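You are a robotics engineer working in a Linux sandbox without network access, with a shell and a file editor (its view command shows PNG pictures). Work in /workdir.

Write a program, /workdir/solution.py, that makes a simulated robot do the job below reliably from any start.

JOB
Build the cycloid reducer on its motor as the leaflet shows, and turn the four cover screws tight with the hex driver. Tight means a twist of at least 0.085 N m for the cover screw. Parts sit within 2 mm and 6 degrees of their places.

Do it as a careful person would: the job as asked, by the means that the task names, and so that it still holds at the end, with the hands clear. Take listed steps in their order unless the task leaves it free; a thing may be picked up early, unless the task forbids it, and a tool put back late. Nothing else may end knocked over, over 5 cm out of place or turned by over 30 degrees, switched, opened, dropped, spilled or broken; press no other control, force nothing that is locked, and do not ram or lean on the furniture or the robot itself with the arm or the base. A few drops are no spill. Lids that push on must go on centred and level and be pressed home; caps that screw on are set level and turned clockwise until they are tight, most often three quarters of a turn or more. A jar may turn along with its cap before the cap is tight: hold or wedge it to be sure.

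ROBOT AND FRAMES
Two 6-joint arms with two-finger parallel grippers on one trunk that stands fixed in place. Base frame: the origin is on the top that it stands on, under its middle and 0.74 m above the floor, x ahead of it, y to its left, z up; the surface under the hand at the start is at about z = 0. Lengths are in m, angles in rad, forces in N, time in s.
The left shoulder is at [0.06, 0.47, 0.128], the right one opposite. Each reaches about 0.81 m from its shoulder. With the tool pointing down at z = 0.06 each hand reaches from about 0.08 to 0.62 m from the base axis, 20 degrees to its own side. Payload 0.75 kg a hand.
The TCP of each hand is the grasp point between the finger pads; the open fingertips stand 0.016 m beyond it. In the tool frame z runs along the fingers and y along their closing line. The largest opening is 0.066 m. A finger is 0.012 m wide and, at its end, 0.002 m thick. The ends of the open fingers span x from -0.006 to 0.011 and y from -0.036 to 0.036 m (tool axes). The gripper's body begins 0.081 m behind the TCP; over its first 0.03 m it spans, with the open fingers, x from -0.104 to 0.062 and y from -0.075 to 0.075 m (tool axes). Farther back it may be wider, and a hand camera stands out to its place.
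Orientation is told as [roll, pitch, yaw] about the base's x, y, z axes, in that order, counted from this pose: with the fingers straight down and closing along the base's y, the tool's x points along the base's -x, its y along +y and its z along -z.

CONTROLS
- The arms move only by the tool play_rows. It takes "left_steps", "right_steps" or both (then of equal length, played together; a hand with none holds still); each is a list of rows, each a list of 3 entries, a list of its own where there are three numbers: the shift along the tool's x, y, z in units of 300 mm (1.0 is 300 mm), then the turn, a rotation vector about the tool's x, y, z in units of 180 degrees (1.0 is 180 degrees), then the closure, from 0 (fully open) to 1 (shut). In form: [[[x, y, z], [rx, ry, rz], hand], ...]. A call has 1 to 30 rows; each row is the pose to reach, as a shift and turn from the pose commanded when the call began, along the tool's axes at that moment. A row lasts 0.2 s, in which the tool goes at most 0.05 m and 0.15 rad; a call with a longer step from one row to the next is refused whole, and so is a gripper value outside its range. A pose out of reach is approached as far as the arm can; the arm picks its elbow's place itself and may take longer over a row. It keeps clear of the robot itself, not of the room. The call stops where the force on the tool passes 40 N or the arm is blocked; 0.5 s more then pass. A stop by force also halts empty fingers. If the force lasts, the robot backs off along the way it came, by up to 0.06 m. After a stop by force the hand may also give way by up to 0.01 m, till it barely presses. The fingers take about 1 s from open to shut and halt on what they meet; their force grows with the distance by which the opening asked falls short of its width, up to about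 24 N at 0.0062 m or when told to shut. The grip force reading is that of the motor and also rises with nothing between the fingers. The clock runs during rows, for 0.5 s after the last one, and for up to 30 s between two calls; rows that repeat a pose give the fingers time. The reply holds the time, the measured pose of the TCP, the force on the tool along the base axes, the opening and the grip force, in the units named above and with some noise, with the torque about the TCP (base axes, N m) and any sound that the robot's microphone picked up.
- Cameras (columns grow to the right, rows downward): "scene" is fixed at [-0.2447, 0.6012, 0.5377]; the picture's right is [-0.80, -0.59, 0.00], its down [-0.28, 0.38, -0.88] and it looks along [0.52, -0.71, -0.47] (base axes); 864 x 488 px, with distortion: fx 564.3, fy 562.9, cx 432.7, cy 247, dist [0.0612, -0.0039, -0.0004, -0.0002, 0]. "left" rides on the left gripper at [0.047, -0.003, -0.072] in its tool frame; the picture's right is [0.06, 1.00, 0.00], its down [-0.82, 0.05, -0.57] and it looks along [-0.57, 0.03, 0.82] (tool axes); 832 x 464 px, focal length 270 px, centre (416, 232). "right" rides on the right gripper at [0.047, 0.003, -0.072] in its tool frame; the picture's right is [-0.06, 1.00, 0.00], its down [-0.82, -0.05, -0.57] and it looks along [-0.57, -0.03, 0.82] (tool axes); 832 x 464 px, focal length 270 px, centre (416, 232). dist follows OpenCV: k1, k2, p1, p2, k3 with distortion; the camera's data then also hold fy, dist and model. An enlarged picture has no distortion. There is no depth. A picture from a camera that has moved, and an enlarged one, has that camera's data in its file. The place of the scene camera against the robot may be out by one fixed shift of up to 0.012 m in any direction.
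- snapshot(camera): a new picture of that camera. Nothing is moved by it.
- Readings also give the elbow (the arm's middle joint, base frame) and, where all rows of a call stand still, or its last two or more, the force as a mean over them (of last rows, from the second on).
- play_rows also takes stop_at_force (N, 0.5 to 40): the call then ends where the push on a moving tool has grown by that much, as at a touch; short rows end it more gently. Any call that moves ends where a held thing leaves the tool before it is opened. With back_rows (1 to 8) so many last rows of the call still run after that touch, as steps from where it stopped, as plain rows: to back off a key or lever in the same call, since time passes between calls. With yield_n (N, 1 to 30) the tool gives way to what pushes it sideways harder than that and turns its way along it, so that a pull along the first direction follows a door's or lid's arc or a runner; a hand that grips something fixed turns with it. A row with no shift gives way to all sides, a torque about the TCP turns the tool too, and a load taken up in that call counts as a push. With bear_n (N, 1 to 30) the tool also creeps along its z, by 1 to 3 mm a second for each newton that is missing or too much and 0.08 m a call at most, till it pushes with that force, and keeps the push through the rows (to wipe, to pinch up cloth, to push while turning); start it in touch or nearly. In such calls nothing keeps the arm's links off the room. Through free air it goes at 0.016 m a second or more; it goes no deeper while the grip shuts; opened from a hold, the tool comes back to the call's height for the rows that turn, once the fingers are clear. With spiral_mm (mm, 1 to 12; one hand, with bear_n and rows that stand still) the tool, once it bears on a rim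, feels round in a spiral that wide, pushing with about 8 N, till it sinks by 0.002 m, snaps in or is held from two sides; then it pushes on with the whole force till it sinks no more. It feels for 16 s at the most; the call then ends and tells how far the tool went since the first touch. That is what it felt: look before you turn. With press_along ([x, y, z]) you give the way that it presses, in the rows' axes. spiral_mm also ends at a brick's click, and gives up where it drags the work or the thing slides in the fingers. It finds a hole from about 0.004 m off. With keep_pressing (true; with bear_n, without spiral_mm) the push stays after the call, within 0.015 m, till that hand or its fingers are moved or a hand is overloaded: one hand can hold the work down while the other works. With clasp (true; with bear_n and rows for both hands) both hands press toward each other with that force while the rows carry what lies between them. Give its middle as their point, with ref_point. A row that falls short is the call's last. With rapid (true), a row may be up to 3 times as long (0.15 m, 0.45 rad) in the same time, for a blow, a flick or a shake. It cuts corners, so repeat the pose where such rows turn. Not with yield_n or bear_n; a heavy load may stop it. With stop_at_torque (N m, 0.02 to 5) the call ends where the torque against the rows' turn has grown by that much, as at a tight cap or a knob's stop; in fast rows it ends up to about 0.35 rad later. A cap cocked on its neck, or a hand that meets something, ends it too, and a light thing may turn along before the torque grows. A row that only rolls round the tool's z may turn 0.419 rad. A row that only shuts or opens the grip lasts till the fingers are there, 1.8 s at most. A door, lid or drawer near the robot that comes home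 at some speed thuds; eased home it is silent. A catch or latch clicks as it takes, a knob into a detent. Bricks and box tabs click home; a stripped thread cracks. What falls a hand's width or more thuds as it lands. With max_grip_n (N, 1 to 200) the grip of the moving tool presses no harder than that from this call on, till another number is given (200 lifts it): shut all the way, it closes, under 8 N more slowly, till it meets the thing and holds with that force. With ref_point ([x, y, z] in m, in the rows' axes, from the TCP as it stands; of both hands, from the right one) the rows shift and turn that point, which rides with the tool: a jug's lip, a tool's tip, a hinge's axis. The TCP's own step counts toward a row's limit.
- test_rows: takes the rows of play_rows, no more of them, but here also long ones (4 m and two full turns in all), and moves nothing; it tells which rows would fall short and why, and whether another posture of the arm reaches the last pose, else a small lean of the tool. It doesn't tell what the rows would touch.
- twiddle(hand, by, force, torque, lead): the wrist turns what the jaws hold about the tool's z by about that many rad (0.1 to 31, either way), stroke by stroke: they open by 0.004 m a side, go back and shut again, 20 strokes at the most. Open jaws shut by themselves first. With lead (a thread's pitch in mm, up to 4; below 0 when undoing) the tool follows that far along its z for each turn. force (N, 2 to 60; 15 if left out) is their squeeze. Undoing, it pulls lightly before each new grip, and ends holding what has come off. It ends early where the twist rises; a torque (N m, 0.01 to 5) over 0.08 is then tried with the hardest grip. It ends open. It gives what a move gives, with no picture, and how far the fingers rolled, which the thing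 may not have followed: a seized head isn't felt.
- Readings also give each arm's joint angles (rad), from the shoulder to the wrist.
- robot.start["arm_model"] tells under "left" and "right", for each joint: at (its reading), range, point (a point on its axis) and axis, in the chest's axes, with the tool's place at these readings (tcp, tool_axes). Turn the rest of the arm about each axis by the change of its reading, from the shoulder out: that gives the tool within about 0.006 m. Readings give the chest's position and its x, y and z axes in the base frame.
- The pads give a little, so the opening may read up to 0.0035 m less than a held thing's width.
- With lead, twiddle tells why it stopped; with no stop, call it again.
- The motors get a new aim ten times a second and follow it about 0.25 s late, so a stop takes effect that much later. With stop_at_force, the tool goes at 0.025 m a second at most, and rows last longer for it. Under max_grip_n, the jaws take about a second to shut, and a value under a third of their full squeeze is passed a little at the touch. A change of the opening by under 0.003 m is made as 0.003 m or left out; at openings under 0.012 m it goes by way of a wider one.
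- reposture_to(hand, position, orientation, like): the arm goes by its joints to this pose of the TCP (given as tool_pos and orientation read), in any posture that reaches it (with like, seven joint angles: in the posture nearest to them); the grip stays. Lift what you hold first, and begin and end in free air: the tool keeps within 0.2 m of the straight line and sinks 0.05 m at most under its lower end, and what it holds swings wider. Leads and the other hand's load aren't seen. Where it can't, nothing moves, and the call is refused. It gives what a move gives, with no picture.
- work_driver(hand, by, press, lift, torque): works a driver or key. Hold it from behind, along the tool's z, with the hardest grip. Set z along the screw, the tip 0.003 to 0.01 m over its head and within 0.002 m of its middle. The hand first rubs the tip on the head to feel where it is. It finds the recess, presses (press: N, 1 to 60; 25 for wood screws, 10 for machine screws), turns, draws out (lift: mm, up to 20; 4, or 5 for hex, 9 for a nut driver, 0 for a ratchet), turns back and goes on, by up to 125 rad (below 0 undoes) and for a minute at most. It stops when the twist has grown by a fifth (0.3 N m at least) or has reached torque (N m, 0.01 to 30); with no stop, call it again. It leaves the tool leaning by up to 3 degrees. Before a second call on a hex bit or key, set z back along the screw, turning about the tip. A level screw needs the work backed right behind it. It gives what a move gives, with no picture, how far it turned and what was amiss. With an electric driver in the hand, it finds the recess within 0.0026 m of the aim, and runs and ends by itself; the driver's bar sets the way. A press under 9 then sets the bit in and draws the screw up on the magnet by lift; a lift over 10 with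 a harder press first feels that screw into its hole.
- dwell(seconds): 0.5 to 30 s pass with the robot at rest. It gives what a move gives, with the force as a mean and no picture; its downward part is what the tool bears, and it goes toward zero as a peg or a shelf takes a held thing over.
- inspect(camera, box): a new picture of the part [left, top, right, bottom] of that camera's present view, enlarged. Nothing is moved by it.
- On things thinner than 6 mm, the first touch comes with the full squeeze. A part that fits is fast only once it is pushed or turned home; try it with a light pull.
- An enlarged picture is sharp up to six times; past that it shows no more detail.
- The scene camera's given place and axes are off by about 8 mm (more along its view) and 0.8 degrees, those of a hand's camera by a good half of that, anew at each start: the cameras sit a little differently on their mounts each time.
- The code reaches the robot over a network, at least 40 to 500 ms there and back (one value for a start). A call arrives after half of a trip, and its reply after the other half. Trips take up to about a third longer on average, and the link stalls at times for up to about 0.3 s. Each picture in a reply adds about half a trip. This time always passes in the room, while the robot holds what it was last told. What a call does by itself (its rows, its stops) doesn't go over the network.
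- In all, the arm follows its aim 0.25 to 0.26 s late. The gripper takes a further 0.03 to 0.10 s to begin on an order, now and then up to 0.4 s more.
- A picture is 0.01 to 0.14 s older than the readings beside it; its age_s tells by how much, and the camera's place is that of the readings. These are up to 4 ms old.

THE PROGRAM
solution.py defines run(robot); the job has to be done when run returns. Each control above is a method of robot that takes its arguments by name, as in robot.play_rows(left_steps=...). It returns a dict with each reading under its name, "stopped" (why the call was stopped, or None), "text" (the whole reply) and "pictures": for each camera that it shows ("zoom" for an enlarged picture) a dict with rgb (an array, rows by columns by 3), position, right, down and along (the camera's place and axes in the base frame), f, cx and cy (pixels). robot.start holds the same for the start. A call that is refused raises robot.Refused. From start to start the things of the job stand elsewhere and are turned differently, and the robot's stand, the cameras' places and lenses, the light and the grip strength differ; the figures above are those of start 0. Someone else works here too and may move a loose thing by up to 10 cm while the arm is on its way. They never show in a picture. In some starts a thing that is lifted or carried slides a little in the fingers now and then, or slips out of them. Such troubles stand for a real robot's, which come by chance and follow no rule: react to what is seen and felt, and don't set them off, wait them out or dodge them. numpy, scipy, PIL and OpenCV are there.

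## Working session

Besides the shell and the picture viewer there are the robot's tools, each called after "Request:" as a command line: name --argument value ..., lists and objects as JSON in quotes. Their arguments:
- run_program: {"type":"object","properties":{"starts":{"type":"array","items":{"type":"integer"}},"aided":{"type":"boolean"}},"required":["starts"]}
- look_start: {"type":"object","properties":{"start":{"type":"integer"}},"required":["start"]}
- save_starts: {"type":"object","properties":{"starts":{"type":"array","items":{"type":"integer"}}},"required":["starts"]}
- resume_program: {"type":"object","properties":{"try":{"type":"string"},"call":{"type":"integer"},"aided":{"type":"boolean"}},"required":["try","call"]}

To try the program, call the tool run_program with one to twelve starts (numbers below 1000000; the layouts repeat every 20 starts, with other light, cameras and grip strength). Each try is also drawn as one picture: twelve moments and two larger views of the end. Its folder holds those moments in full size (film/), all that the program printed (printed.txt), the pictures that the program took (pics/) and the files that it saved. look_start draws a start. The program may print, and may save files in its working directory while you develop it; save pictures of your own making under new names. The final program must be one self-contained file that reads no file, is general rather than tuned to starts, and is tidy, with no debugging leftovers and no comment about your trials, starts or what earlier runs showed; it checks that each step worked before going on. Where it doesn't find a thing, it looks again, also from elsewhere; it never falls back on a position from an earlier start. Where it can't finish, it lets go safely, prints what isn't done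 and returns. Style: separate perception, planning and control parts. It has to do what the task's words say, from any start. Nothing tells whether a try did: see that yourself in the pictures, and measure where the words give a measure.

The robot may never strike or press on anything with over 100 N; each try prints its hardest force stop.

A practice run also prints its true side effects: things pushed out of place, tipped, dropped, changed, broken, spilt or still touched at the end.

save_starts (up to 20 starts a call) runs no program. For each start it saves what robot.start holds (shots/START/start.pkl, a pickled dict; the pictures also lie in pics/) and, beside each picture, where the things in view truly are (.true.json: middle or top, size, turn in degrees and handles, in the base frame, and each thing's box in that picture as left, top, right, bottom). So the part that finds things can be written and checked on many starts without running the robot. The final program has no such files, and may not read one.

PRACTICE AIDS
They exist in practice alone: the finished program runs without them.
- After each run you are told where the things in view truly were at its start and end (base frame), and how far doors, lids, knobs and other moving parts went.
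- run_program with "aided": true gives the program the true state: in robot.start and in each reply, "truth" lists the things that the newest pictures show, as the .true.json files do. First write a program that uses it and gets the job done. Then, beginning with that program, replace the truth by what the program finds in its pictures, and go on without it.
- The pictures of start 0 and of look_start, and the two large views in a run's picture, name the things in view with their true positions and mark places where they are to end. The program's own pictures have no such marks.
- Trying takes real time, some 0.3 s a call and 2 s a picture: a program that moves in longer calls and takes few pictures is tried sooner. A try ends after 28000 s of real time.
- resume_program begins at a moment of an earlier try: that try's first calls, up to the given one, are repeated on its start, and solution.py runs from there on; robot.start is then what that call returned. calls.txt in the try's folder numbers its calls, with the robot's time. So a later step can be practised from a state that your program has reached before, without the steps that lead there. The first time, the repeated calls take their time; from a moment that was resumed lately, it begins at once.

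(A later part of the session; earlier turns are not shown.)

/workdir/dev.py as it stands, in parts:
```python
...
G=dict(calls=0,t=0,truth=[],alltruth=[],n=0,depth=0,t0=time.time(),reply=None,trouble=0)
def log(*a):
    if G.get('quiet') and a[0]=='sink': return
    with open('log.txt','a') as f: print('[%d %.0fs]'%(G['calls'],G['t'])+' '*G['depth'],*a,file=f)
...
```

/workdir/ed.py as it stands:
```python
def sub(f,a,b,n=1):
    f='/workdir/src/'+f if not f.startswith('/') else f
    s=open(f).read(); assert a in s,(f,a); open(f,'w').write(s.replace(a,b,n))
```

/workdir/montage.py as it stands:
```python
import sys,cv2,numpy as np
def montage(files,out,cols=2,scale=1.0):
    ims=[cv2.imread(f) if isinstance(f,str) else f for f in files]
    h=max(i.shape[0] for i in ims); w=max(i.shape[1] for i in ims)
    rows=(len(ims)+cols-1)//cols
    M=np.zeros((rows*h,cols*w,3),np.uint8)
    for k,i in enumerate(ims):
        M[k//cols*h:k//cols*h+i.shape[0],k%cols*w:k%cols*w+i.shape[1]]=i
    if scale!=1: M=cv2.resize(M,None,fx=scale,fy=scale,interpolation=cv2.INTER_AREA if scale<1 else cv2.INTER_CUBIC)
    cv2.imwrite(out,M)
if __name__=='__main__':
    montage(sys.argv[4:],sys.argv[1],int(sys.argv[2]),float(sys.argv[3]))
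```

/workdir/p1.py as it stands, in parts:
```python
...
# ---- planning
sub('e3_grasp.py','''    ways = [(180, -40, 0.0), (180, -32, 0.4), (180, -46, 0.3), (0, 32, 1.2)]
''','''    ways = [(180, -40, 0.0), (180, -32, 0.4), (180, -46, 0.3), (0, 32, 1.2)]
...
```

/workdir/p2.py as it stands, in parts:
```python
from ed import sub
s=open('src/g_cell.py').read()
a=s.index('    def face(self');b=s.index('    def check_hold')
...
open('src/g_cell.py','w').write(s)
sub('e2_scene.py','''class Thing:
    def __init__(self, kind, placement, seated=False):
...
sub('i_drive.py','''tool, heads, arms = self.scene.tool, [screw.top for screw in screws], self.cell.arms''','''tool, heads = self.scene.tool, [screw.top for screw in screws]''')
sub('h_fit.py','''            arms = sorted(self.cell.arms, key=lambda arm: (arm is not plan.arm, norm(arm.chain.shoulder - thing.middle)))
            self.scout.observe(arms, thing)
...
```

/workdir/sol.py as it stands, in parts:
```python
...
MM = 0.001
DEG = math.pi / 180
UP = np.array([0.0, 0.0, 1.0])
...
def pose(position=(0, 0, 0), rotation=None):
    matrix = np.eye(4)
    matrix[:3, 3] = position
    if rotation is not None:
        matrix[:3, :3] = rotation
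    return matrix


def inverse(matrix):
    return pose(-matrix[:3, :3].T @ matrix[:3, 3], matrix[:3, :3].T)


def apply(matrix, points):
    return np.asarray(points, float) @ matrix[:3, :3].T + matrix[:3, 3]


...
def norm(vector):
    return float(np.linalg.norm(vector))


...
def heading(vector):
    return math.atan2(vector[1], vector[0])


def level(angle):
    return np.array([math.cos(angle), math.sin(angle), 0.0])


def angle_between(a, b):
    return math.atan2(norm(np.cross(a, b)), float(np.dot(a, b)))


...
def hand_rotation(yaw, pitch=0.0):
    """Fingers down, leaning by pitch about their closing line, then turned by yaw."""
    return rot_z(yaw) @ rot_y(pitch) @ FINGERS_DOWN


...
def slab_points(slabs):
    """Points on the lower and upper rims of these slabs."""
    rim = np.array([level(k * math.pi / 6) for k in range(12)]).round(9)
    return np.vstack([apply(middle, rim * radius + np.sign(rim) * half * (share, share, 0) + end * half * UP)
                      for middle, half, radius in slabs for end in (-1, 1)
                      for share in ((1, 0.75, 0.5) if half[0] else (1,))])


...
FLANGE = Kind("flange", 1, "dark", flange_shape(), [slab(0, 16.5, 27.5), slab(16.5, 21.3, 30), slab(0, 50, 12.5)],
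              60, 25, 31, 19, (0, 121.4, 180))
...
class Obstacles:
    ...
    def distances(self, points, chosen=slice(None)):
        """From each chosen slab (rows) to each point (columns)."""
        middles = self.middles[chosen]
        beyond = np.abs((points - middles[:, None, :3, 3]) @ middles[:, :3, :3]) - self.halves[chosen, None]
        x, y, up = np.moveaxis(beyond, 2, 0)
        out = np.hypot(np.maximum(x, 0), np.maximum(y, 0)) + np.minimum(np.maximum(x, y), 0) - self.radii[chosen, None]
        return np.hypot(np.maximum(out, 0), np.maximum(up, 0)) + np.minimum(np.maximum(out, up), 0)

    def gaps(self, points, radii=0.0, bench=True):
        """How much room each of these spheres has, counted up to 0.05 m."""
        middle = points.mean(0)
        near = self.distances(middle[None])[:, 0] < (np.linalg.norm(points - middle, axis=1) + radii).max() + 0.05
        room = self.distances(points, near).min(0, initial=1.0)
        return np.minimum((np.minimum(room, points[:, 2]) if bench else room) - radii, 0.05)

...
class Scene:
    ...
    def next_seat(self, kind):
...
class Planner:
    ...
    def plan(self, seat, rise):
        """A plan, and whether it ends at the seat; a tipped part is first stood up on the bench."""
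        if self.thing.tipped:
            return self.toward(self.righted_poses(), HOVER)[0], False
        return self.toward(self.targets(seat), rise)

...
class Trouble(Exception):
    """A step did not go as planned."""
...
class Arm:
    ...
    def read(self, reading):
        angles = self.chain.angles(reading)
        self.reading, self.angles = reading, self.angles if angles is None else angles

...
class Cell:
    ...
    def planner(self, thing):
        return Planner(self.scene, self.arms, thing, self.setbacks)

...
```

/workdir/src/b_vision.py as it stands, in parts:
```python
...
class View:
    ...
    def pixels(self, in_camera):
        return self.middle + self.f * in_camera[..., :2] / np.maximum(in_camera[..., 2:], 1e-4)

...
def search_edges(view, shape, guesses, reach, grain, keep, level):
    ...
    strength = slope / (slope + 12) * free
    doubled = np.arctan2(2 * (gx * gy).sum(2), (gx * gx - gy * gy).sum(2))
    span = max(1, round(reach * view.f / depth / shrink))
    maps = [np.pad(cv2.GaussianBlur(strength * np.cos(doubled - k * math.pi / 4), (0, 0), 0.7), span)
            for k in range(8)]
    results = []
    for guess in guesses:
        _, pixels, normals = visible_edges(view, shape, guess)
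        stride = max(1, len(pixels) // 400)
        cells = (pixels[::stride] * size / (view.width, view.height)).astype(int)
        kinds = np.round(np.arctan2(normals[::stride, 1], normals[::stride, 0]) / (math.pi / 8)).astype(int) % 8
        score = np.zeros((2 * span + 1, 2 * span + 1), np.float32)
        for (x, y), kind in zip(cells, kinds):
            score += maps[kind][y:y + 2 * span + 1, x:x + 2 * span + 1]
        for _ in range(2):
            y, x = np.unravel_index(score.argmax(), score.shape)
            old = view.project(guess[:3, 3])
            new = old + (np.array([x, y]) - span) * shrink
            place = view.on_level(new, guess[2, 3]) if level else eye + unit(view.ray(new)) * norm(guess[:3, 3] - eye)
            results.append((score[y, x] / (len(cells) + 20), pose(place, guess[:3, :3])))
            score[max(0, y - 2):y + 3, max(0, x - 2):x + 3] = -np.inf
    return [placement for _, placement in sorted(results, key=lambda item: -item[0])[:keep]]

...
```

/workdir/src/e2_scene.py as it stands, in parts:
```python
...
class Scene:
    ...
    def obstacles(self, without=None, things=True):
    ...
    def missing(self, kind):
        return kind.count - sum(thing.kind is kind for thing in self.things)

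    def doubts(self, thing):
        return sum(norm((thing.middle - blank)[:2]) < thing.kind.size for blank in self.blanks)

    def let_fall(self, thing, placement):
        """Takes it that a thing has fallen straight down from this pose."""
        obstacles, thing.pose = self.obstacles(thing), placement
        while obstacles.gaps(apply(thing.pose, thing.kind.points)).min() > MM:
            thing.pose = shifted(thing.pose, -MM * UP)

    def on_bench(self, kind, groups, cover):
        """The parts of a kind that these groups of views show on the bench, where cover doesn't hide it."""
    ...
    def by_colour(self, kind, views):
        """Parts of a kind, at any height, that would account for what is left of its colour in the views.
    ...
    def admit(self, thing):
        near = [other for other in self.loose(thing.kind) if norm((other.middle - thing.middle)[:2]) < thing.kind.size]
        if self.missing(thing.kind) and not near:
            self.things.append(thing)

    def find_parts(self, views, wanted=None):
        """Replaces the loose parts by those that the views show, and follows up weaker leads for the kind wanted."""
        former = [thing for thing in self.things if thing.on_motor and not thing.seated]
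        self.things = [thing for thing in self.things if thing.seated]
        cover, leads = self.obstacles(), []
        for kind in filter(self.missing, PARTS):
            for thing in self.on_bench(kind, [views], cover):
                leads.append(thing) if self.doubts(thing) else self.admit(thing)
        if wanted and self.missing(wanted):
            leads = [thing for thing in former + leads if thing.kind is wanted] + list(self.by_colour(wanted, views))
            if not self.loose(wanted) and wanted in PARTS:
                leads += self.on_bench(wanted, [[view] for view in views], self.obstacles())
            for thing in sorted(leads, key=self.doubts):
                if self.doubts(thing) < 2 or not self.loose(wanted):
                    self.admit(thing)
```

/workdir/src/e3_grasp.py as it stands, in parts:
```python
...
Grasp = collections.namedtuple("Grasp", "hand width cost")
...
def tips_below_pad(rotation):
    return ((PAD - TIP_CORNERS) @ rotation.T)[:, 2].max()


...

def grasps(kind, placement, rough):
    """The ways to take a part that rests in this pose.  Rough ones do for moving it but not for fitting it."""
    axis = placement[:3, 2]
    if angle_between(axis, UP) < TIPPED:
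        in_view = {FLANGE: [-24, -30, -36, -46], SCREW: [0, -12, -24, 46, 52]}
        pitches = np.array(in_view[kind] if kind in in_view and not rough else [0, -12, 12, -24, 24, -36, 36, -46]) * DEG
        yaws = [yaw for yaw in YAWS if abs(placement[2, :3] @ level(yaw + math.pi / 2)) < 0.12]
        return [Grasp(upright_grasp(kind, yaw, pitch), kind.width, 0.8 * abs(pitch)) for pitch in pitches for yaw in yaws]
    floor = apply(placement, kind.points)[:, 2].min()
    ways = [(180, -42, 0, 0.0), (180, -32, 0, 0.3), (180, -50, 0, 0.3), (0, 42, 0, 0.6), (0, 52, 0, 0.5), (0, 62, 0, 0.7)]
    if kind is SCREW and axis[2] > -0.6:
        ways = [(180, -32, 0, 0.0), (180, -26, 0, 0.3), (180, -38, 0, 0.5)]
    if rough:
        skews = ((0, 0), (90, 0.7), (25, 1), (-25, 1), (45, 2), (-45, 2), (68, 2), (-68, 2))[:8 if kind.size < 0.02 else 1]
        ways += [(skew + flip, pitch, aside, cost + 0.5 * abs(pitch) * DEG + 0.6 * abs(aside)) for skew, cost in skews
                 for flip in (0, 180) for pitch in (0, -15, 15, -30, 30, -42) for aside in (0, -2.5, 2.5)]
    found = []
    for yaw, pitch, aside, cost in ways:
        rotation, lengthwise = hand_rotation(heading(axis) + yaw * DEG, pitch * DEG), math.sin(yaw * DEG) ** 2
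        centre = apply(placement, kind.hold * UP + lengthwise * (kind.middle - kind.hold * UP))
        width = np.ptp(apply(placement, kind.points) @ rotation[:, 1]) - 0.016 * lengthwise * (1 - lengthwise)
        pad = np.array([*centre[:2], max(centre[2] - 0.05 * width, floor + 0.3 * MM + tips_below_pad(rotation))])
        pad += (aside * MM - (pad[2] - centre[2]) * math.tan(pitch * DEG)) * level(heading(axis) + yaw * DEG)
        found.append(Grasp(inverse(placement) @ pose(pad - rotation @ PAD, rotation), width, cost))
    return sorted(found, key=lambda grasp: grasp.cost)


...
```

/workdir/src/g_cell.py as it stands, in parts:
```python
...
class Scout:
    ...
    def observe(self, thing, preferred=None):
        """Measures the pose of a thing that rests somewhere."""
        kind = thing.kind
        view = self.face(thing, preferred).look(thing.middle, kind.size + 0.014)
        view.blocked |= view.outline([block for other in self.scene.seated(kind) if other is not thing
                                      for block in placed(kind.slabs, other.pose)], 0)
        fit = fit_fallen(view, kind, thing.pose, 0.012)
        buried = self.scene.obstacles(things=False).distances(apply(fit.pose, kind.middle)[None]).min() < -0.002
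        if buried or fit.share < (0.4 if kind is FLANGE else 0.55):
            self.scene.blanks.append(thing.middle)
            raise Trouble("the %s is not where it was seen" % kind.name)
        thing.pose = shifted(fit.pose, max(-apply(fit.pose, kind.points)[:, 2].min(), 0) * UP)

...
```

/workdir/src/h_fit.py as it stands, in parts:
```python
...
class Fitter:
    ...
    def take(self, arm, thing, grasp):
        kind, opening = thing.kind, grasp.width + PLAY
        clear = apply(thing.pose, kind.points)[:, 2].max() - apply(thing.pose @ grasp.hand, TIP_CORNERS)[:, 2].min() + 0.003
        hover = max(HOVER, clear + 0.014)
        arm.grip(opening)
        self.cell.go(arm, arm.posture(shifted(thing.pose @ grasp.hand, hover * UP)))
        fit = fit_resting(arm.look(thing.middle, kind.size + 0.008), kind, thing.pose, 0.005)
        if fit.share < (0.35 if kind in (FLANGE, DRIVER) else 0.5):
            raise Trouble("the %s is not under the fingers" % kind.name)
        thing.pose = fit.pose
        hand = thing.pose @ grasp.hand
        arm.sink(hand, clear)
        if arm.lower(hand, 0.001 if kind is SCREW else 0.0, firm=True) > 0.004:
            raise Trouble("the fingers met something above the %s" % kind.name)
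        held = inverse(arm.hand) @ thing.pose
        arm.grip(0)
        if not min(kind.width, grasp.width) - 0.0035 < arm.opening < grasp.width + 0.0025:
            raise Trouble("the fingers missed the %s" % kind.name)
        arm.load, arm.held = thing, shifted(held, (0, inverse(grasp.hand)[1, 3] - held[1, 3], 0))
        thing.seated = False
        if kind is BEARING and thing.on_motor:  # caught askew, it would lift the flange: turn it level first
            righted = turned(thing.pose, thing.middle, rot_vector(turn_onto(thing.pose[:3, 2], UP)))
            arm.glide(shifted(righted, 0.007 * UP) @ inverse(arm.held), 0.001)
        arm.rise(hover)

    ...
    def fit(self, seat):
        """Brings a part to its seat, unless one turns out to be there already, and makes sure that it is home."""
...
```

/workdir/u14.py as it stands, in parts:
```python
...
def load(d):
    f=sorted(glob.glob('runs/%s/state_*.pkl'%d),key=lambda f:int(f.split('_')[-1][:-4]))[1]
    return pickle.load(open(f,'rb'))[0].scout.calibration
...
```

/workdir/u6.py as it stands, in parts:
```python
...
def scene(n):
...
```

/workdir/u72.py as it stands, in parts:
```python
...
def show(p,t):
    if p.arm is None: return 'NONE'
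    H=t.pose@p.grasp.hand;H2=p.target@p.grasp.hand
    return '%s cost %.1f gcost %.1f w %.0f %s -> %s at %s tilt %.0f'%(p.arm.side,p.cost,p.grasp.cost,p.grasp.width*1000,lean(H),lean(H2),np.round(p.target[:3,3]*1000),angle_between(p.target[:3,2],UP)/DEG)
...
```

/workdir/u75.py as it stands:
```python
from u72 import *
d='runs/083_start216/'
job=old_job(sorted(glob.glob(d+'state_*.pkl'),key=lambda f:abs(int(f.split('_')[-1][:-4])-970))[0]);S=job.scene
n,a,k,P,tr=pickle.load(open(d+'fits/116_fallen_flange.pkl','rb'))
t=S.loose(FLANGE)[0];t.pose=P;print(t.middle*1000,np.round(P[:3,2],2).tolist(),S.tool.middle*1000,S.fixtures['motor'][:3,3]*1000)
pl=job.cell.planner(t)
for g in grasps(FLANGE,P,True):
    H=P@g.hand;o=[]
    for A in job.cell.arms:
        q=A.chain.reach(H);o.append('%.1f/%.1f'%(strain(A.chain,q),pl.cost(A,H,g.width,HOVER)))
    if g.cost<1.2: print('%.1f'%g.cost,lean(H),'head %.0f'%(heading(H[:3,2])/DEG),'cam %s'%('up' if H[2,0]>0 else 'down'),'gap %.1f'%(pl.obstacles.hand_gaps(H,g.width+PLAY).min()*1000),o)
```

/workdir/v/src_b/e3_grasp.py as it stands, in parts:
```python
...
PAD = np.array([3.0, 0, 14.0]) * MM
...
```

View /workdir/v/m.png

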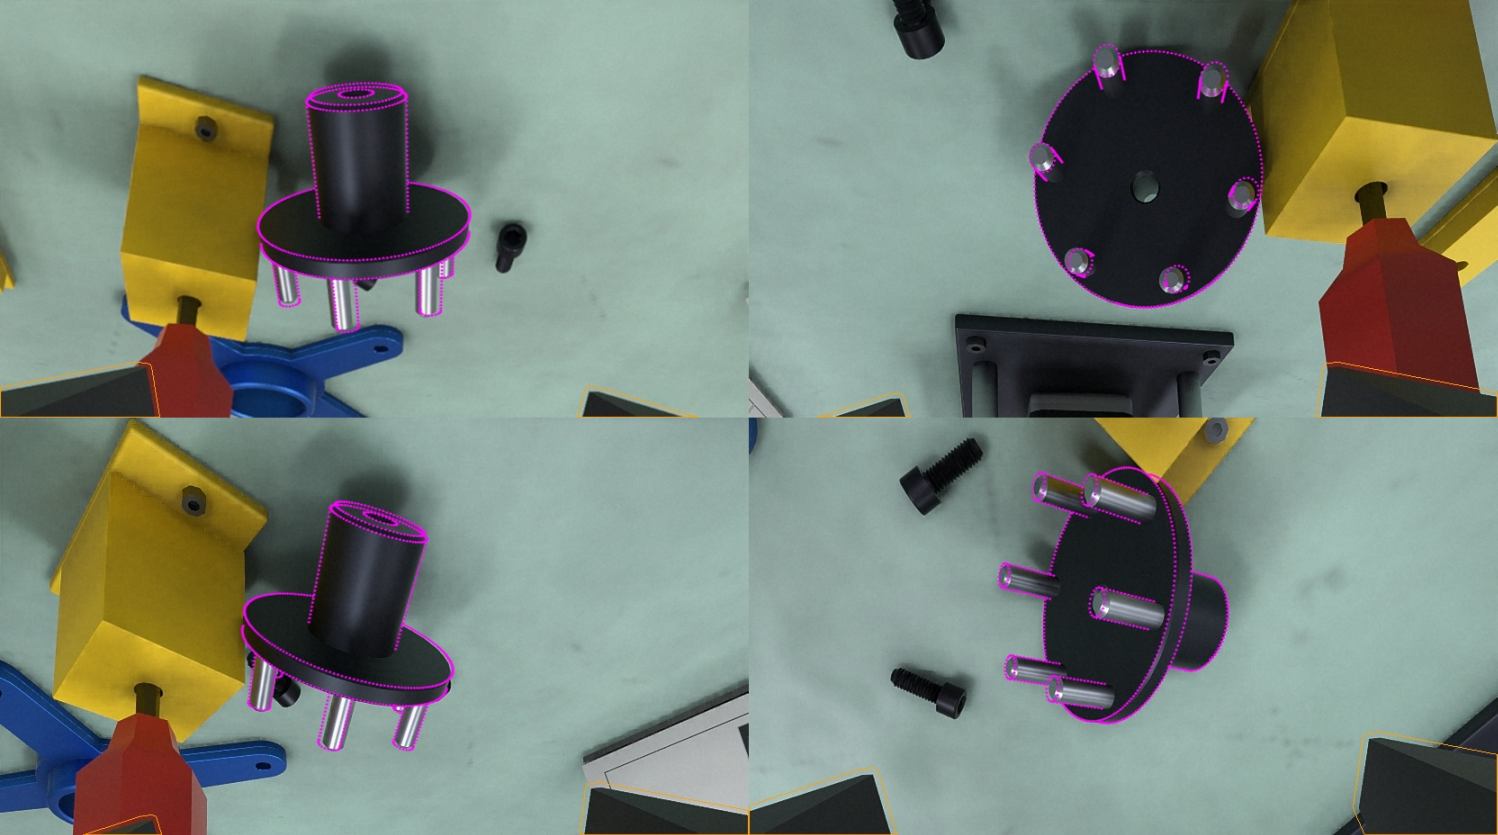

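```bash
cd /workdir && grep -h 'fallen' runs/083_*/log.txt | awk '{split($4,a,"/"); print $3, a[1], a[2]}' | sed 's/^[0-9]*_//' | sort | awk '{s[$1]=s[$1]" "$2"/"$3} END{for(k in s) print k, s[k]}' | cut -c1-1400; for d in runs/083_*; do grep -B1 'roller is not where' $d/log.txt | grep fallen | sed "s|^|$d |" | cut -c1-170; done
```

```text
fallen_disc  0.67/648 0.67/649 0.68/649 0.68/650 0.68/656 0.69/649 0.72/654 0.72/655 0.74/641 0.74/647 0.74/648 0.75/648 0.87/651 0.90/651 0.91/650 0.91/652 0.91/653 0.91/654 0.92/650 0.92/651 0.92/652 0.92/652 0.92/652 0.93/650 0.93/653 0.93/654 0.96/645 0.96/649
fallen_flange  0.47/603 0.48/595 0.50/621 0.52/632 0.54/544 0.55/541 0.57/536 0.57/599 0.57/608 0.58/545 0.58/611 0.59/591 0.60/495 0.60/547 0.62/548 0.62/550 0.63/546 0.64/548 0.66/532 0.68/592 0.68/605 0.69/526 0.69/532 0.69/563 0.69/599 0.71/589 0.72/515 0.72/546 0.72/554 0.73/529 0.73/536
fallen_screw  0.46/164 0.55/93 0.77/145 0.78/65 0.84/197 0.88/182 0.90/235 0.91/182 0.91/234 0.92/235 0.92/73 0.93/234 0.93/68 0.95/197 0.95/198 0.95/220 0.95/220 0.95/221 0.96/196 0.96/198 0.97/165 0.97/182 0.97/184 0.97/188 0.97/189 0.97/189 0.97/190 0.97/191 0.97/193 0.97/196 0.97/199 0.97/205 0.97/205 0.97/206 0.97/212 0.98/152 0.98/173 0.98/174 0.98/176 0.98/178 0.98/178 0.98/182 0.98/183 0.98/183 0.98/183 0.98/184 0.98/184 0.98/184 0.98/184 0.98/186 0.98/191 0.98/201 0.98/56 0.98/57 0.98/61 0.98/61 0.99/118 0.99/151 0.99/166 0.99/173 0.99/177 0.99/177 0.99/177 0.99/178 0.99/182 0.99/184 0.99/185 0.99/186 0.99/187 1.00/158 1.00/166 1.00/167 1.00/172 1.00/178 1.00/178 1.00/179 1.00/56 1.00/57 1.00/57 1.00/68 1.00/79
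fallen_cover  0.54/532 0.55/530 0.56/533 0.56/533 0.56/534 0.56/536 0.57/534 0.57/535 0.57/536 0.57/536 0.57/538 0.58/538 0.75/543 0.76/540 0.95/522 0.96/553 0.96/579 0.97/586 0.98/544 0.98/571 0.99/539 0.99/541 0.99/550 1.00/539 1.00/543 1.00/543 1.00/543 1.00/560
fallen_cam  0.76/287 0.77/288 0.78/287 0.79/288 0.80/288 0.81/287 0.82/286 0.82/288 0.83/287 0.83/298 0.83/298 0.84/287 0.84/288 0.84/288 0.85/287 0.85/298 0.86/240 0.86/287 0.88/288 0.91/293
fallen_roller  0.13/293 0.16/235 0.16/296 0.16/299 0.21/299 0.30/299 0.31/295 0.32/299 0.34/300 0.39/299 0.40/299 0.46/265 0.46/299 0.49/299 0.61/202 0.61/234 0.63/300 0.70/219 0.70/234 0.70/299 0.72/299 0.74/298 0.76/300 0.77/213 0.78/300 0.80/198 0.81/300 0.83/298 0.84/296 0.84/296 0.84/297 0.85/296 0.85/298 0.85/298 0.85/300 0.86/296 0.87/295 0.87/296 0.87/297 0.87/300 0.88/296 0.88/296 0.88/297 0.89/296 0.89/296 0.90/295 0.90/295 0.90/296 0.90/296 0.90/297 0.91/282 0.91/295 0.91/295 0.91/295 0.91/296 0.91/296 0.91/296 0.91/296 0.91/297 0.92/295 0.92/295 0.92/296 0.92/296 0.92/296 0.92/296 0.92/296 0.92/296 0.92/296 0.92/296 0.92/296 0.93/295 0.93/295 0.93/296 0.93/296 0.93/296 0.93/296 0.93/296 0.93/296 0.93/296 0.93/296 0.93/296 0.93/296 0.93/296 0.93/299 0.94/296 0.94/296 0.94/296 0.94/296 0.94/297 0.95/295 0.95/295 0.95/295 0.95/296 0.95/296 0.95/296 0.95/298 0.96/295 0.96/295 0.96/295 0.96/296 0.96/297 0.97/296 0.97/300
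fallen_bearing  0.30/314 0.44/442 0.61/77 0.68/442 0.74/442 0.75/442 0.75/442 0.76/84 0.77/442 0.78/442 0.80/115 0.80/442 0.80/442 0.81/442 0.83/442 0.83/442 0.87/442 0.87/442 0.87/97 0.90/78 0.92/77 0.93/114
runs/083_start200 [264 527s]  049_fallen_roller 0.13/293 [ -9.6   4.   -0.8   1.4 -89.8   0.7] true-err [ 15.1 -23.3  -3.6] tilt 0 0.9s
runs/083_start200 [509 949s]  079_fallen_roller 0.16/299 [  0.3   1.   -0.8  83.2  41.4 -45.8] true-err [10.6 32.6 -0.2] tilt 0 0.9s
runs/083_start201 [165 304s]  038_fallen_roller 0.21/299 [   6.2    0.8    0.1  109.8   10.5 -102.8] true-err [-14.2 -40.8   1.8] tilt 90 1.0s
runs/083_start208 [384 708s]  065_fallen_roller 0.34/300 [  0.2  -4.4  -2.  -65.3  71.8  65.2] true-err [  9.1 -11.5  -1. ] tilt 90 1.0s
runs/083_start208 [438 799s]  066_fallen_roller 0.46/265 [ -0.9  12.4  -3.  114.  -11.5  10.1] true-err [  5.8 -11.3  19. ] tilt 90 0.9s
runs/083_start208 [466 846s]  067_fallen_roller 0.40/299 [ -6.5   6.2  -1.9 -71.1  68.2  71. ] true-err [ -2.8  39.4 -13.9] tilt 0 0.9s
runs/083_start208 [495 898s]  068_fallen_roller 0.39/299 [-12.5   4.9  -3.5  69.9  69.5 -69.3] true-err [-14.8  47.1 -12.5] tilt 0 0.9s
runs/083_start209 [382 630s]  062_fallen_roller 0.30/299 [ -12.3   -4.    -4.5  112.6  -26.4 -112.5]  0.9s
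runs/083_start216 [196 366s]  038_fallen_roller 0.46/299 [ -5.5  -4.3  -0.5 -35.5  83.4  13. ] true-err [10.3 -3.5  0.3] tilt 0 0.9s
runs/083_start216 [544 877s]  076_fallen_roller 0.31/295 [ 2.1  3.5 -1.   0.  -0.1  0. ] true-err [-17.5   1.7  -0. ] tilt 90 0.9s
runs/083_start216 [573 920s]  077_fallen_roller 0.49/299 [ -1.9 -12.4  -1.5   0.8  74.8   2.5] true-err [-27.5   1.4  32.5] tilt 90 1.0s
runs/083_start216 [606 967s]  080_fallen_roller 0.32/299 [12.2  0.1 -2.9 -1.3 89.9  1.3] true-err [-25.4   4.9  67.1] tilt 90 1.0s
runs/083_start216 [639 1013s]  083_fallen_roller 0.16/296 [ 9.1 -3.   0.4 -0.  -0.  -0. ] true-err [-24.5  93.8  54.4] tilt 0 0.9s
runs/083_start216 [671 1057s]  086_fallen_roller 0.16/235 [  -9.4   -7.1   -3.6 -109.    31.3  109.2] true-err [-43.   89.7  50.4] tilt 0 0.9s
```

```bash
cd /workdir && python3 montage.py v/m.png 3 0.6 runs/083_start200/fits/049*.jpg runs/083_start200/fits/079*.jpg runs/083_start201/fits/038*.jpg runs/083_start208/fits/06[5678]*.jpg runs/083_start209/fits/062*.jpg runs/083_start216/fits/{038,076,077,080}*.jpg
```

```text
(no output)
```

View /workdir/v/m.png

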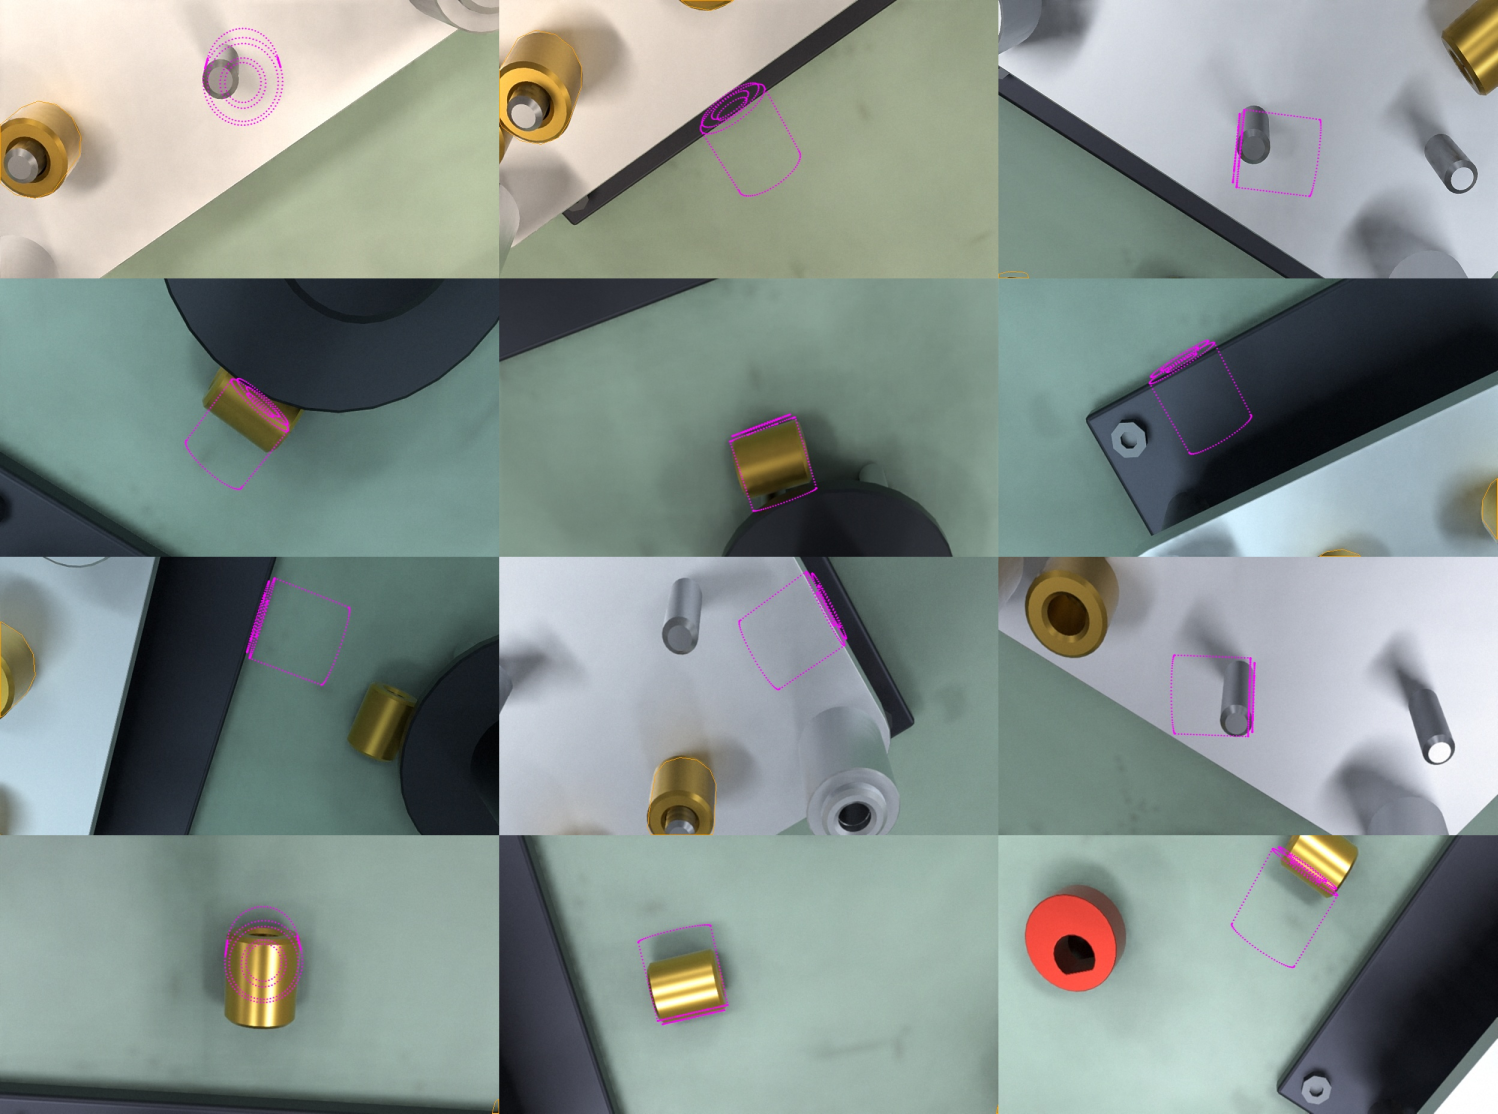

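```bash
cd /workdir && cat > /tmp/e1.py <<'EOF'
from ed import sub
sub('b_vision.py','''        stride = max(1, len(pixels) // 400)
        cells = (pixels[::stride] * size / (view.width, view.height)).astype(int)
        kinds = np.round(np.arctan2(normals[::stride, 1], normals[::stride, 0]) / (math.pi / 8)).astype(int) % 8
        score = np.zeros((2 * span + 1, 2 * span + 1), np.float32)
        for (x, y), kind in zip(cells, kinds):
            score += maps[kind][y:y + 2 * span + 1, x:x + 2 * span + 1]
''','''        ways = np.round(np.arctan2(normals[:, 1], normals[:, 0]) / (math.pi / 8)) % 8
        cells = np.column_stack([pixels * size / (view.width, view.height), ways]).astype(int)
        cells = set(map(tuple, cells[::max(1, len(cells) // 400)].tolist()))
        score = np.zeros((2 * span + 1, 2 * span + 1), np.float32)
        for x, y, way in cells:
            score += maps[way][y:y + 2 * span + 1, x:x + 2 * span + 1]
''')
sub('g_cell.py','''        buried = self.scene.obstacles(things=False).distances(apply(fit.pose, kind.middle)[None]).min() < -0.002
        if buried or fit.share < (0.4 if kind is FLANGE else 0.55):
            self.scene.blanks.append(thing.middle)
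''','''        if fit.share < (0.4 if kind is FLANGE else 0.55) or not self.scene.could_rest(thing, fit.pose):
            self.scene.blanks.append(thing.middle)
''')
sub('e2_scene.py','''    def let_fall(self, thing, placement):''','''    def could_rest(self, thing, placement):
        """Whether a thing in this pose would neither float nor lie within a fixture."""
        inside = self.obstacles(things=False).distances(apply(placement, thing.kind.middle)[None]).min() < -0.0035
        return not inside and self.obstacles(thing).gaps(apply(placement, thing.kind.points)).min() < 0.007

    def let_fall(self, thing, placement):''')
sub('e2_scene.py','''            for thing in self.on_bench(kind, [views], cover):
                leads.append(thing) if self.doubts(thing) else self.admit(thing)
        if wanted and self.missing(wanted):
            leads = [thing for thing in former + leads if thing.kind is wanted] + list(self.by_colour(wanted, views))
''','''            for thing in self.on_bench(kind, [views], cover):
                if self.doubts(thing):
                    leads.append(thing)
                else:
                    self.admit(thing)
        if wanted and self.missing(wanted):
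            leads, blobs = [thing for thing in former + leads if thing.kind is wanted], list(self.by_colour(wanted, views))
            leads = leads + blobs if wanted.colour == "dark" else blobs + leads
''')
sub('h_fit.py','''            raise Trouble("the %s is not under the fingers" % kind.name)
''','''            self.scene.blanks.append(thing.middle)
            raise Trouble("the %s is not under the fingers" % kind.name)
''')
sub('e3_grasp.py','''def grasps(kind, placement, rough):''','''def lying_grasp(placement, hold, points, yaw, pitch, aside, cost):
    """A grasp on these points of a tipped part, about its point hold; angles in degrees and aside in mm."""
    way, points = heading(placement[:3, 2]) + yaw * DEG, apply(placement, points)
    rotation, lengthwise = hand_rotation(way, pitch * DEG), math.sin(yaw * DEG) ** 2
    centre = (1 - lengthwise) * apply(placement, hold) + lengthwise * (points.min(0) + points.max(0)) / 2
    width = np.ptp(points @ rotation[:, 1]) - 0.016 * lengthwise * (1 - lengthwise)
    height = max(centre[2] - 0.05 * width, points[:, 2].min() + 0.3 * MM + tips_below_pad(rotation))
    pad = np.array([*centre[:2], height]) + (aside * MM - (height - centre[2]) * math.tan(pitch * DEG)) * level(way)
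    return Grasp(inverse(placement) @ pose(pad - rotation @ PAD, rotation), width, cost)


def grasps(kind, placement, rough):''')
sub('e3_grasp.py','''    floor = apply(placement, kind.points)[:, 2].min()
    ways =''','''    ways =''')
sub('e3_grasp.py','''    if rough:
        skews''','''    found = []
    if kind is FLANGE and axis[2] > -0.7:
        found = [lying_grasp(placement, 0.038 * UP, slab_points(kind.slabs[-1:]), *way) for way in ways]
    if rough:
        skews''')
sub('e3_grasp.py','''    found = []
    for yaw, pitch, aside, cost in ways:
        rotation, lengthwise = hand_rotation(heading(axis) + yaw * DEG, pitch * DEG), math.sin(yaw * DEG) ** 2
        centre = apply(placement, kind.hold * UP + lengthwise * (kind.middle - kind.hold * UP))
        width = np.ptp(apply(placement, kind.points) @ rotation[:, 1]) - 0.016 * lengthwise * (1 - lengthwise)
        pad = np.array([*centre[:2], max(centre[2] - 0.05 * width, floor + 0.3 * MM + tips_below_pad(rotation))])
        pad += (aside * MM - (pad[2] - centre[2]) * math.tan(pitch * DEG)) * level(heading(axis) + yaw * DEG)
        found.append(Grasp(inverse(placement) @ pose(pad - rotation @ PAD, rotation), width, cost))
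    return sorted(found, key=lambda grasp: grasp.cost)
''','''    found += [lying_grasp(placement, kind.hold * UP, kind.points, *way) for way in ways]
    return sorted(found, key=lambda grasp: grasp.cost)
''')
EOF
PYTHONPATH=. python3 /tmp/e1.py && python3 build.py && python3 u75.py | head -12 && cat > u76.py <<'EOF'
"""regression: refit saved views with the present code"""
from u71 import *
import collections
rows=collections.defaultdict(list);pat=sys.argv[1]
for f in sorted(glob.glob(pat)):
    n,a,k,P,tr=pickle.load(open(f,'rb'))
    if n in('cam_twist','fit_fingers'): continue
    d=f.split('/fits/')[0];key=f.split('/')[-1][:-4]
    L=G.setdefault(d,open(d+'/log.txt').read());old=float(L.split(key+' ')[1].split('/')[0])
    kind=next((x for x in a if isinstance(x,Kind)),None);c=kind.middle if kind else np.zeros(3)
    r=getattr(sol,n)(*a,**k);dd=norm(apply(r.pose,c)-apply(P,c))*1000;da=angle_between(r.pose[:3,2],P[:3,2])/DEG
    rows[key[4:]].append((old,r.share,dd,da))
    if abs(old-r.share)>0.08 or dd>1.0: print(f[5:],'%.2f -> %.2f moved %.1f %.0f'%(old,r.share,dd,da),flush=True)
for k,v in rows.items(): v=np.array(v);print(k,len(v),'%.3f %.3f  d90 %.2f'%(v[:,0].mean(),v[:,1].mean(),np.percentile(v[:,2],90)))
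EOF
(timeout 560 python3 u76.py 'runs/083_start20[0138]/fits/*.pkl' > /tmp/a.txt 2>&1 &  timeout 560 python3 u76.py 'runs/083_start2[01][2469]/fits/*.pkl' > /tmp/b.txt 2>&1; wait); cat /tmp/a.txt /tmp/b.txt
```

```text
[ 358.1 -125.3   24.9] [-0.28, 0.81, -0.52] [ 311.3 -157.7   67. ] [351.4  66.8  60. ]
0.0 lean 42 head -71 cam down gap 0.7 ['0.2/inf', '0.2/inf']
0.0 lean 42 head -71 cam down gap -3.7 ['0.1/inf', '0.1/inf']
0.0 lean 0 head 105 cam up gap -14.9 ['inf/inf', '0.0/inf']
0.0 lean 0 head 105 cam down gap -14.9 ['inf/inf', '0.0/inf']
0.1 lean 15 head 109 cam down gap -16.9 ['inf/inf', '0.0/inf']
0.1 lean 15 head -71 cam up gap -12.0 ['inf/inf', '0.0/inf']
0.1 lean 15 head -71 cam down gap -10.8 ['inf/inf', '0.0/inf']
0.1 lean 15 head 109 cam up gap -13.3 ['inf/inf', '0.0/inf']
0.3 lean 30 head 109 cam down gap -10.5 ['inf/inf', '0.0/inf']
0.3 lean 30 head -71 cam up gap -17.9 ['0.9/inf', '0.0/inf']
0.3 lean 30 head -71 cam down gap -5.3 ['0.5/inf', '0.0/inf']
083_start200/fits/049_fallen_roller.pkl 0.13 -> 0.09 moved 24.3 90
083_start200/fits/079_fallen_roller.pkl 0.16 -> 0.15 moved 2.5 0
083_start201/fits/038_fallen_roller.pkl 0.21 -> 0.16 moved 7.9 27
083_start201/fits/041_fallen_roller.pkl 0.80 -> 0.81 moved 1.7 177
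083_start208/fits/065_fallen_roller.pkl 0.34 -> 0.46 moved 10.6 10
083_start208/fits/066_fallen_roller.pkl 0.46 -> 0.51 moved 5.1 1
083_start208/fits/067_fallen_roller.pkl 0.40 -> 0.37 moved 1.8 3
083_start208/fits/068_fallen_roller.pkl 0.39 -> 0.45 moved 17.8 2
083_start208/fits/104_fallen_bearing.pkl 0.61 -> 0.53 moved 18.1 39
083_start208/fits/105_resting_bearing.pkl 0.11 -> 0.16 moved 4.5 1
083_start208/fits/113_resting_bearing.pkl 0.12 -> 0.14 moved 1.5 1
083_start208/fits/114_fallen_bearing.pkl 0.44 -> 0.84 moved 0.7 179
083_start208/fits/118_fallen_bearing.pkl 0.30 -> 0.63 moved 24.1 106
motor 73 0.786 0.785  d90 0.01
fallen_roller 51 0.788 0.790  d90 2.54
resting_roller 44 0.918 0.918  d90 0.02
held_roller 32 0.946 0.946  d90 0.03
assembly 80 0.668 0.667  d90 0.02
placed_roller 34 0.737 0.736  d90 0.04
fallen_cam 10 0.823 0.818  d90 0.07
resting_cam 10 0.899 0.897  d90 0.01
held_cam 4 0.917 0.917  d90 0.01
placed_cam 4 0.907 0.908  d90 0.02
fallen_disc 9 0.920 0.920  d90 0.01
resting_disc 9 0.917 0.918  d90 0.01
held_disc 4 0.862 0.866  d90 0.01
placed_disc 4 0.865 0.863  d90 0.01
fallen_flange 12 0.626 0.631  d90 0.06
resting_flange 12 0.602 0.600  d90 0.02
held_flange 8 0.566 0.566  d90 0.01
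placed_flange 5 0.512 0.501  d90 0.30
fallen_bearing 17 0.754 0.791  d90 7.67
resting_bearing 10 0.581 0.588  d90 1.81
held_bearing 3 0.783 0.784  d90 0.00
placed_bearing 9 0.521 0.526  d90 0.08
fallen_cover 9 0.982 0.982  d90 0.01
resting_cover 9 0.914 0.911  d90 0.02
held_cover 4 0.800 0.798  d90 0.01
placed_cover 4 0.850 0.850  d90 0.01
fallen_screw 51 0.967 0.970  d90 0.07
resting_screw 32 0.979 0.980  d90 0.12
held_screw 15 0.811 0.810  d90 0.03
hole 15 0.699 0.691  d90 0.00
placed_screw 15 0.962 0.966  d90 0.01
083_start209/fits/062_fallen_roller.pkl 0.30 -> 0.30 moved 1.3 0
083_start209/fits/063_fallen_roller.pkl 0.70 -> 0.50 moved 29.0 90
083_start212/fits/124_held_cover.pkl 0.20 -> 0.22 moved 1.7 2
083_start212/fits/125_held_cover.pkl 0.31 -> 0.29 moved 2.3 2
083_start212/fits/148_placed_screw.pkl 0.38 -> 0.38 moved 1.6 0
083_start212/fits/152_fallen_screw.pkl 0.78 -> 1.00 moved 63.6 14
083_start212/fits/156_fallen_screw.pkl 1.00 -> 1.00 moved 1.9 1
083_start214/fits/095_held_disc.pkl 0.16 -> 0.16 moved 8.9 5
083_start216/fits/033_resting_roller.pkl 0.00 -> 0.00 moved 6.6 0
083_start216/fits/038_fallen_roller.pkl 0.46 -> 0.42 moved 1.4 0
083_start216/fits/040_placed_roller.pkl 0.08 -> 0.07 moved 2.4 1
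083_start216/fits/044_placed_roller.pkl 0.07 -> 0.08 moved 2.5 0
083_start216/fits/076_fallen_roller.pkl 0.31 -> 0.68 moved 4.2 90
083_start216/fits/077_fallen_roller.pkl 0.49 -> 0.70 moved 34.9 90
083_start216/fits/083_fallen_roller.pkl 0.16 -> 0.25 moved 3.3 90
083_start216/fits/086_fallen_roller.pkl 0.16 -> 0.19 moved 14.2 125
083_start216/fits/120_fallen_flange.pkl 0.52 -> 0.45 moved 2.1 0
motor 67 0.812 0.811  d90 0.01
fallen_roller 52 0.824 0.832  d90 1.43
resting_roller 44 0.931 0.930  d90 0.03
held_roller 28 0.950 0.951  d90 0.02
assembly 74 0.680 0.681  d90 0.02
placed_roller 36 0.710 0.710  d90 0.07
fallen_cam 10 0.834 0.828  d90 0.05
resting_cam 10 0.878 0.878  d90 0.02
held_cam 4 0.935 0.933  d90 0.00
placed_cam 4 0.868 0.864  d90 0.01
fallen_disc 19 0.785 0.783  d90 0.01
resting_disc 19 0.756 0.757  d90 0.01
held_disc 5 0.570 0.570  d90 5.38
placed_disc 3 0.877 0.874  d90 0.01
fallen_flange 19 0.623 0.615  d90 0.28
resting_flange 8 0.680 0.677  d90 0.01
held_flange 6 0.582 0.584  d90 0.01
placed_flange 3 0.653 0.657  d90 0.02
fallen_bearing 5 0.798 0.791  d90 0.02
resting_bearing 5 0.750 0.744  d90 0.01
held_bearing 3 0.640 0.643  d90 0.01
placed_bearing 7 0.710 0.709  d90 0.04
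fallen_cover 19 0.695 0.696  d90 0.06
resting_cover 18 0.664 0.663  d90 0.06
held_cover 5 0.582 0.587  d90 2.07
placed_cover 4 0.685 0.683  d90 0.13
fallen_screw 30 0.935 0.943  d90 0.43
resting_screw 26 0.913 0.913  d90 0.34
held_screw 12 0.770 0.771  d90 0.11
hole 10 0.787 0.788  d90 0.02
placed_screw 15 0.601 0.608  d90 0.42
```

```bash
cd /workdir && sed -i 's/if g.cost<1.2: print/if g.width<.03: print/' u75.py && cat >> u75.py <<'EOF'
seat=S.next_seat(FLANGE)
for i in range(4):
    t0=time.time();p,final=job.cell.planner(t).plan(S.fixtures['motor']@seat.pose,seat.rise);print(show(p,t),final,'%.1fs'%(time.time()-t0))
    if p.arm is None or final: break
    t.pose=p.target
EOF
python3 u75.py; grep -B14 -A8 '095_held_disc' runs/083_start214/log.txt | cut -c1-170;  grep -B14 -A12 '124_held_cover' runs/083_start212/log.txt | cut -c1-170; python3 montage.py v/m.png 3 0.6 runs/083_start214/fits/09[345]*.jpg runs/083_start212/fits/12[345]*.jpg
```

```text
[ 358.1 -125.3   24.9] [-0.28, 0.81, -0.52] [ 311.3 -157.7   67. ] [351.4  66.8  60. ]
0.0 lean 42 head -71 cam down gap 0.7 ['0.2/inf', '0.2/inf']
0.3 lean 32 head -71 cam down gap 11.1 ['0.1/0.1', '0.0/0.1']
0.3 lean 50 head -71 cam down gap -8.6 ['0.6/inf', '0.5/inf']
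0.5 lean 52 head -71 cam up gap -48.2 ['inf/inf', '0.8/inf']
0.6 lean 42 head -71 cam up gap -30.3 ['0.3/inf', '0.2/inf']
0.7 lean 62 head -71 cam up gap -37.1 ['0.5/inf', 'inf/inf']
left cost 1.7 gcost 0.3 w 24 lean 32 -> lean 32 at [99. 90. 37.] tilt 121 False 15.4s
left cost 1.2 gcost 0.3 w 24 lean 50 -> lean 59 at [247. 245.   6.] tilt 12 False 0.5s
left cost 0.5 gcost 0.3 w 25 lean 15 -> lean 24 at [351.  67.  60.] tilt 0 True 0.1s
[712 1253s]  take -> w 30.7
[714 1258s]  INJECTED drop disc from [311. -81. 135.]
[715 1259s] TROUBLE Stopped('the held thing left the tool')
[743 1298s] find_parts disc
[743 1298s] find_parts -> {'disc': 1, 'flange': 1, 'bearing': 1, 'cover': 1, 'screw': 4} [([315, 21, 8], 0, '')]
[743 1298s] fit ===== disc 0
[745 1304s]  092_fallen_disc 0.74/648 [ 2.3 -1.6  6.2 -8.8  2.6 33.2]  2.6s
[745 1304s]  take right disc at [317.  20.  14.] lean 3 cost 0.2
[748 1311s]   093_resting_disc 0.76/612 [ 0.2  0.1 -0.2 -0.  -0.   0.1]  0.1s
[751 1316s]   sink -> [-0.8 -1.9 -3.3 -0.4  0.2 -0.1] trim [0.5 0.9 1.4]
[755 1322s]   lower -> [-0.8 -1.8 -1.3 -0.3  0.  -0.2] F[0.5, -0.7, -0.6]
[757 1325s]  take -> w 31.0
[758 1328s]  insert right lean 14
[759 1328s]   094_held_disc 0.16/459 [-0.2 -0.1 -0.2 -0.8 -0.2 -0.3]  0.1s
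[759 1328s]   095_held_disc 0.16/459 [-0.2 -0.1 -0.2 -0.8 -0.2 -0.3]  0.1s
[759 1328s] TROUBLE Trouble('the disc does not lie in the fingers as it should')
[760 1331s] set_down [150.  40.   0.]
[764 1340s]  sink -> [-1.6 -0.4 -4.3 -0.7  0.1  0.4] trim [  0.5  -4.5 -12.3]
[766 1343s]  lower -> [-0.9  0.4 -0.7  0.1 -0.2  0.1] F[0.1, 1.0, 19.2]
[795 1383s] find_parts disc
[795 1383s] find_parts -> {'disc': 1, 'flange': 1, 'bearing': 1, 'cover': 1, 'screw': 4} [([145, 42, 8], 0, '')]
[795 1383s] fit ===== disc 0
[798 1394s]  096_fallen_disc 0.91/654 [  3.8   2.3  -0.3  -0.1   0.  -13.5]  0.1s
[1244 2231s]   lower -> [ 0.1  0.2 -0.6 -0.   0.1  0.1] F[-0.4, 0.1, 2.8]
[1246 2235s]  take -> w 50.8
[1248 2240s]  INJECTED drop cover from [357. -30. 139.]
[1249 2242s] TROUBLE Stopped('the held thing left the tool')
[1278 2289s] find_parts cover
[1278 2289s] find_parts -> {'disc': 1, 'cover': 1, 'screw': 3} [([391, -149, 10], 0, '')]
[1278 2289s] fit ===== cover 0
[1281 2298s]  122_fallen_cover 0.58/538 [-0.7 -0.4  6.1  0.7  0.4  1.1]  0.1s
[1281 2298s]  take right cover at [ 391. -149.   16.] lean 1 cost 0.0
[1284 2305s]   123_resting_cover 0.60/492 [ 0.3  0.1 -1.6  1.4  0.6  0.1]  0.0s
[1287 2311s]   sink -> [-0.1  0.3 -1.2  0.1 -0.2  0.1] trim [ 0.3 -0.5 -0.1]
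[1292 2318s]   lower -> [ 0.8  0.8  1.   0.1 -0.2 -0. ] F[1.3, 0.4, 2.7]
[1294 2322s]  take -> w 51.4
[1295 2325s]  insert right lean 1
[1296 2325s]   124_held_cover 0.20/360 [-0.7  0.6  1.1  3.8  0.6 -1.5]  0.0s
[1296 2325s]   125_held_cover 0.31/377 [ 0.3 -0.3 -5.1 13.1  3.   0.3]  0.1s
[1296 2325s] TROUBLE Trouble('the cover does not lie in the fingers as it should')
[1297 2327s] set_down [ 450. -380.    0.]
[1301 2336s]  sink -> [-0.2 -0.4  1.3 -0.1 -0.1 -0.2] trim [-1.3  0.9 -1.1]
[1304 2341s]  lower -> [-0.4  0.3 -1.3 -0.2  0.1  0. ] F[2.3, -0.8, 7.3]
[1333 2384s] find_parts cover
[1333 2384s] find_parts -> {'disc': 1, 'cover': 1, 'screw': 3} [([448, -379, 10], 0, '')]
[1333 2384s] fit ===== cover 0
[1336 2393s]  126_fallen_cover 1.00/543 [ 0.9 -1.4 -1.1 -0.1 -0.  -0.7]  0.1s
[1336 2393s]  take right cover at [ 449. -380.   10.] lean 12 cost 0.2
[1339 2397s]   127_resting_cover 0.95/510 [-0.   0.4 -1.3 -0.   0.   0. ]  0.1s
[1342 2402s]   sink -> [-0.7 -0.3 -1.  -0.1  0.4 -0.2] trim [ 0.2 -0.   0.8]
```

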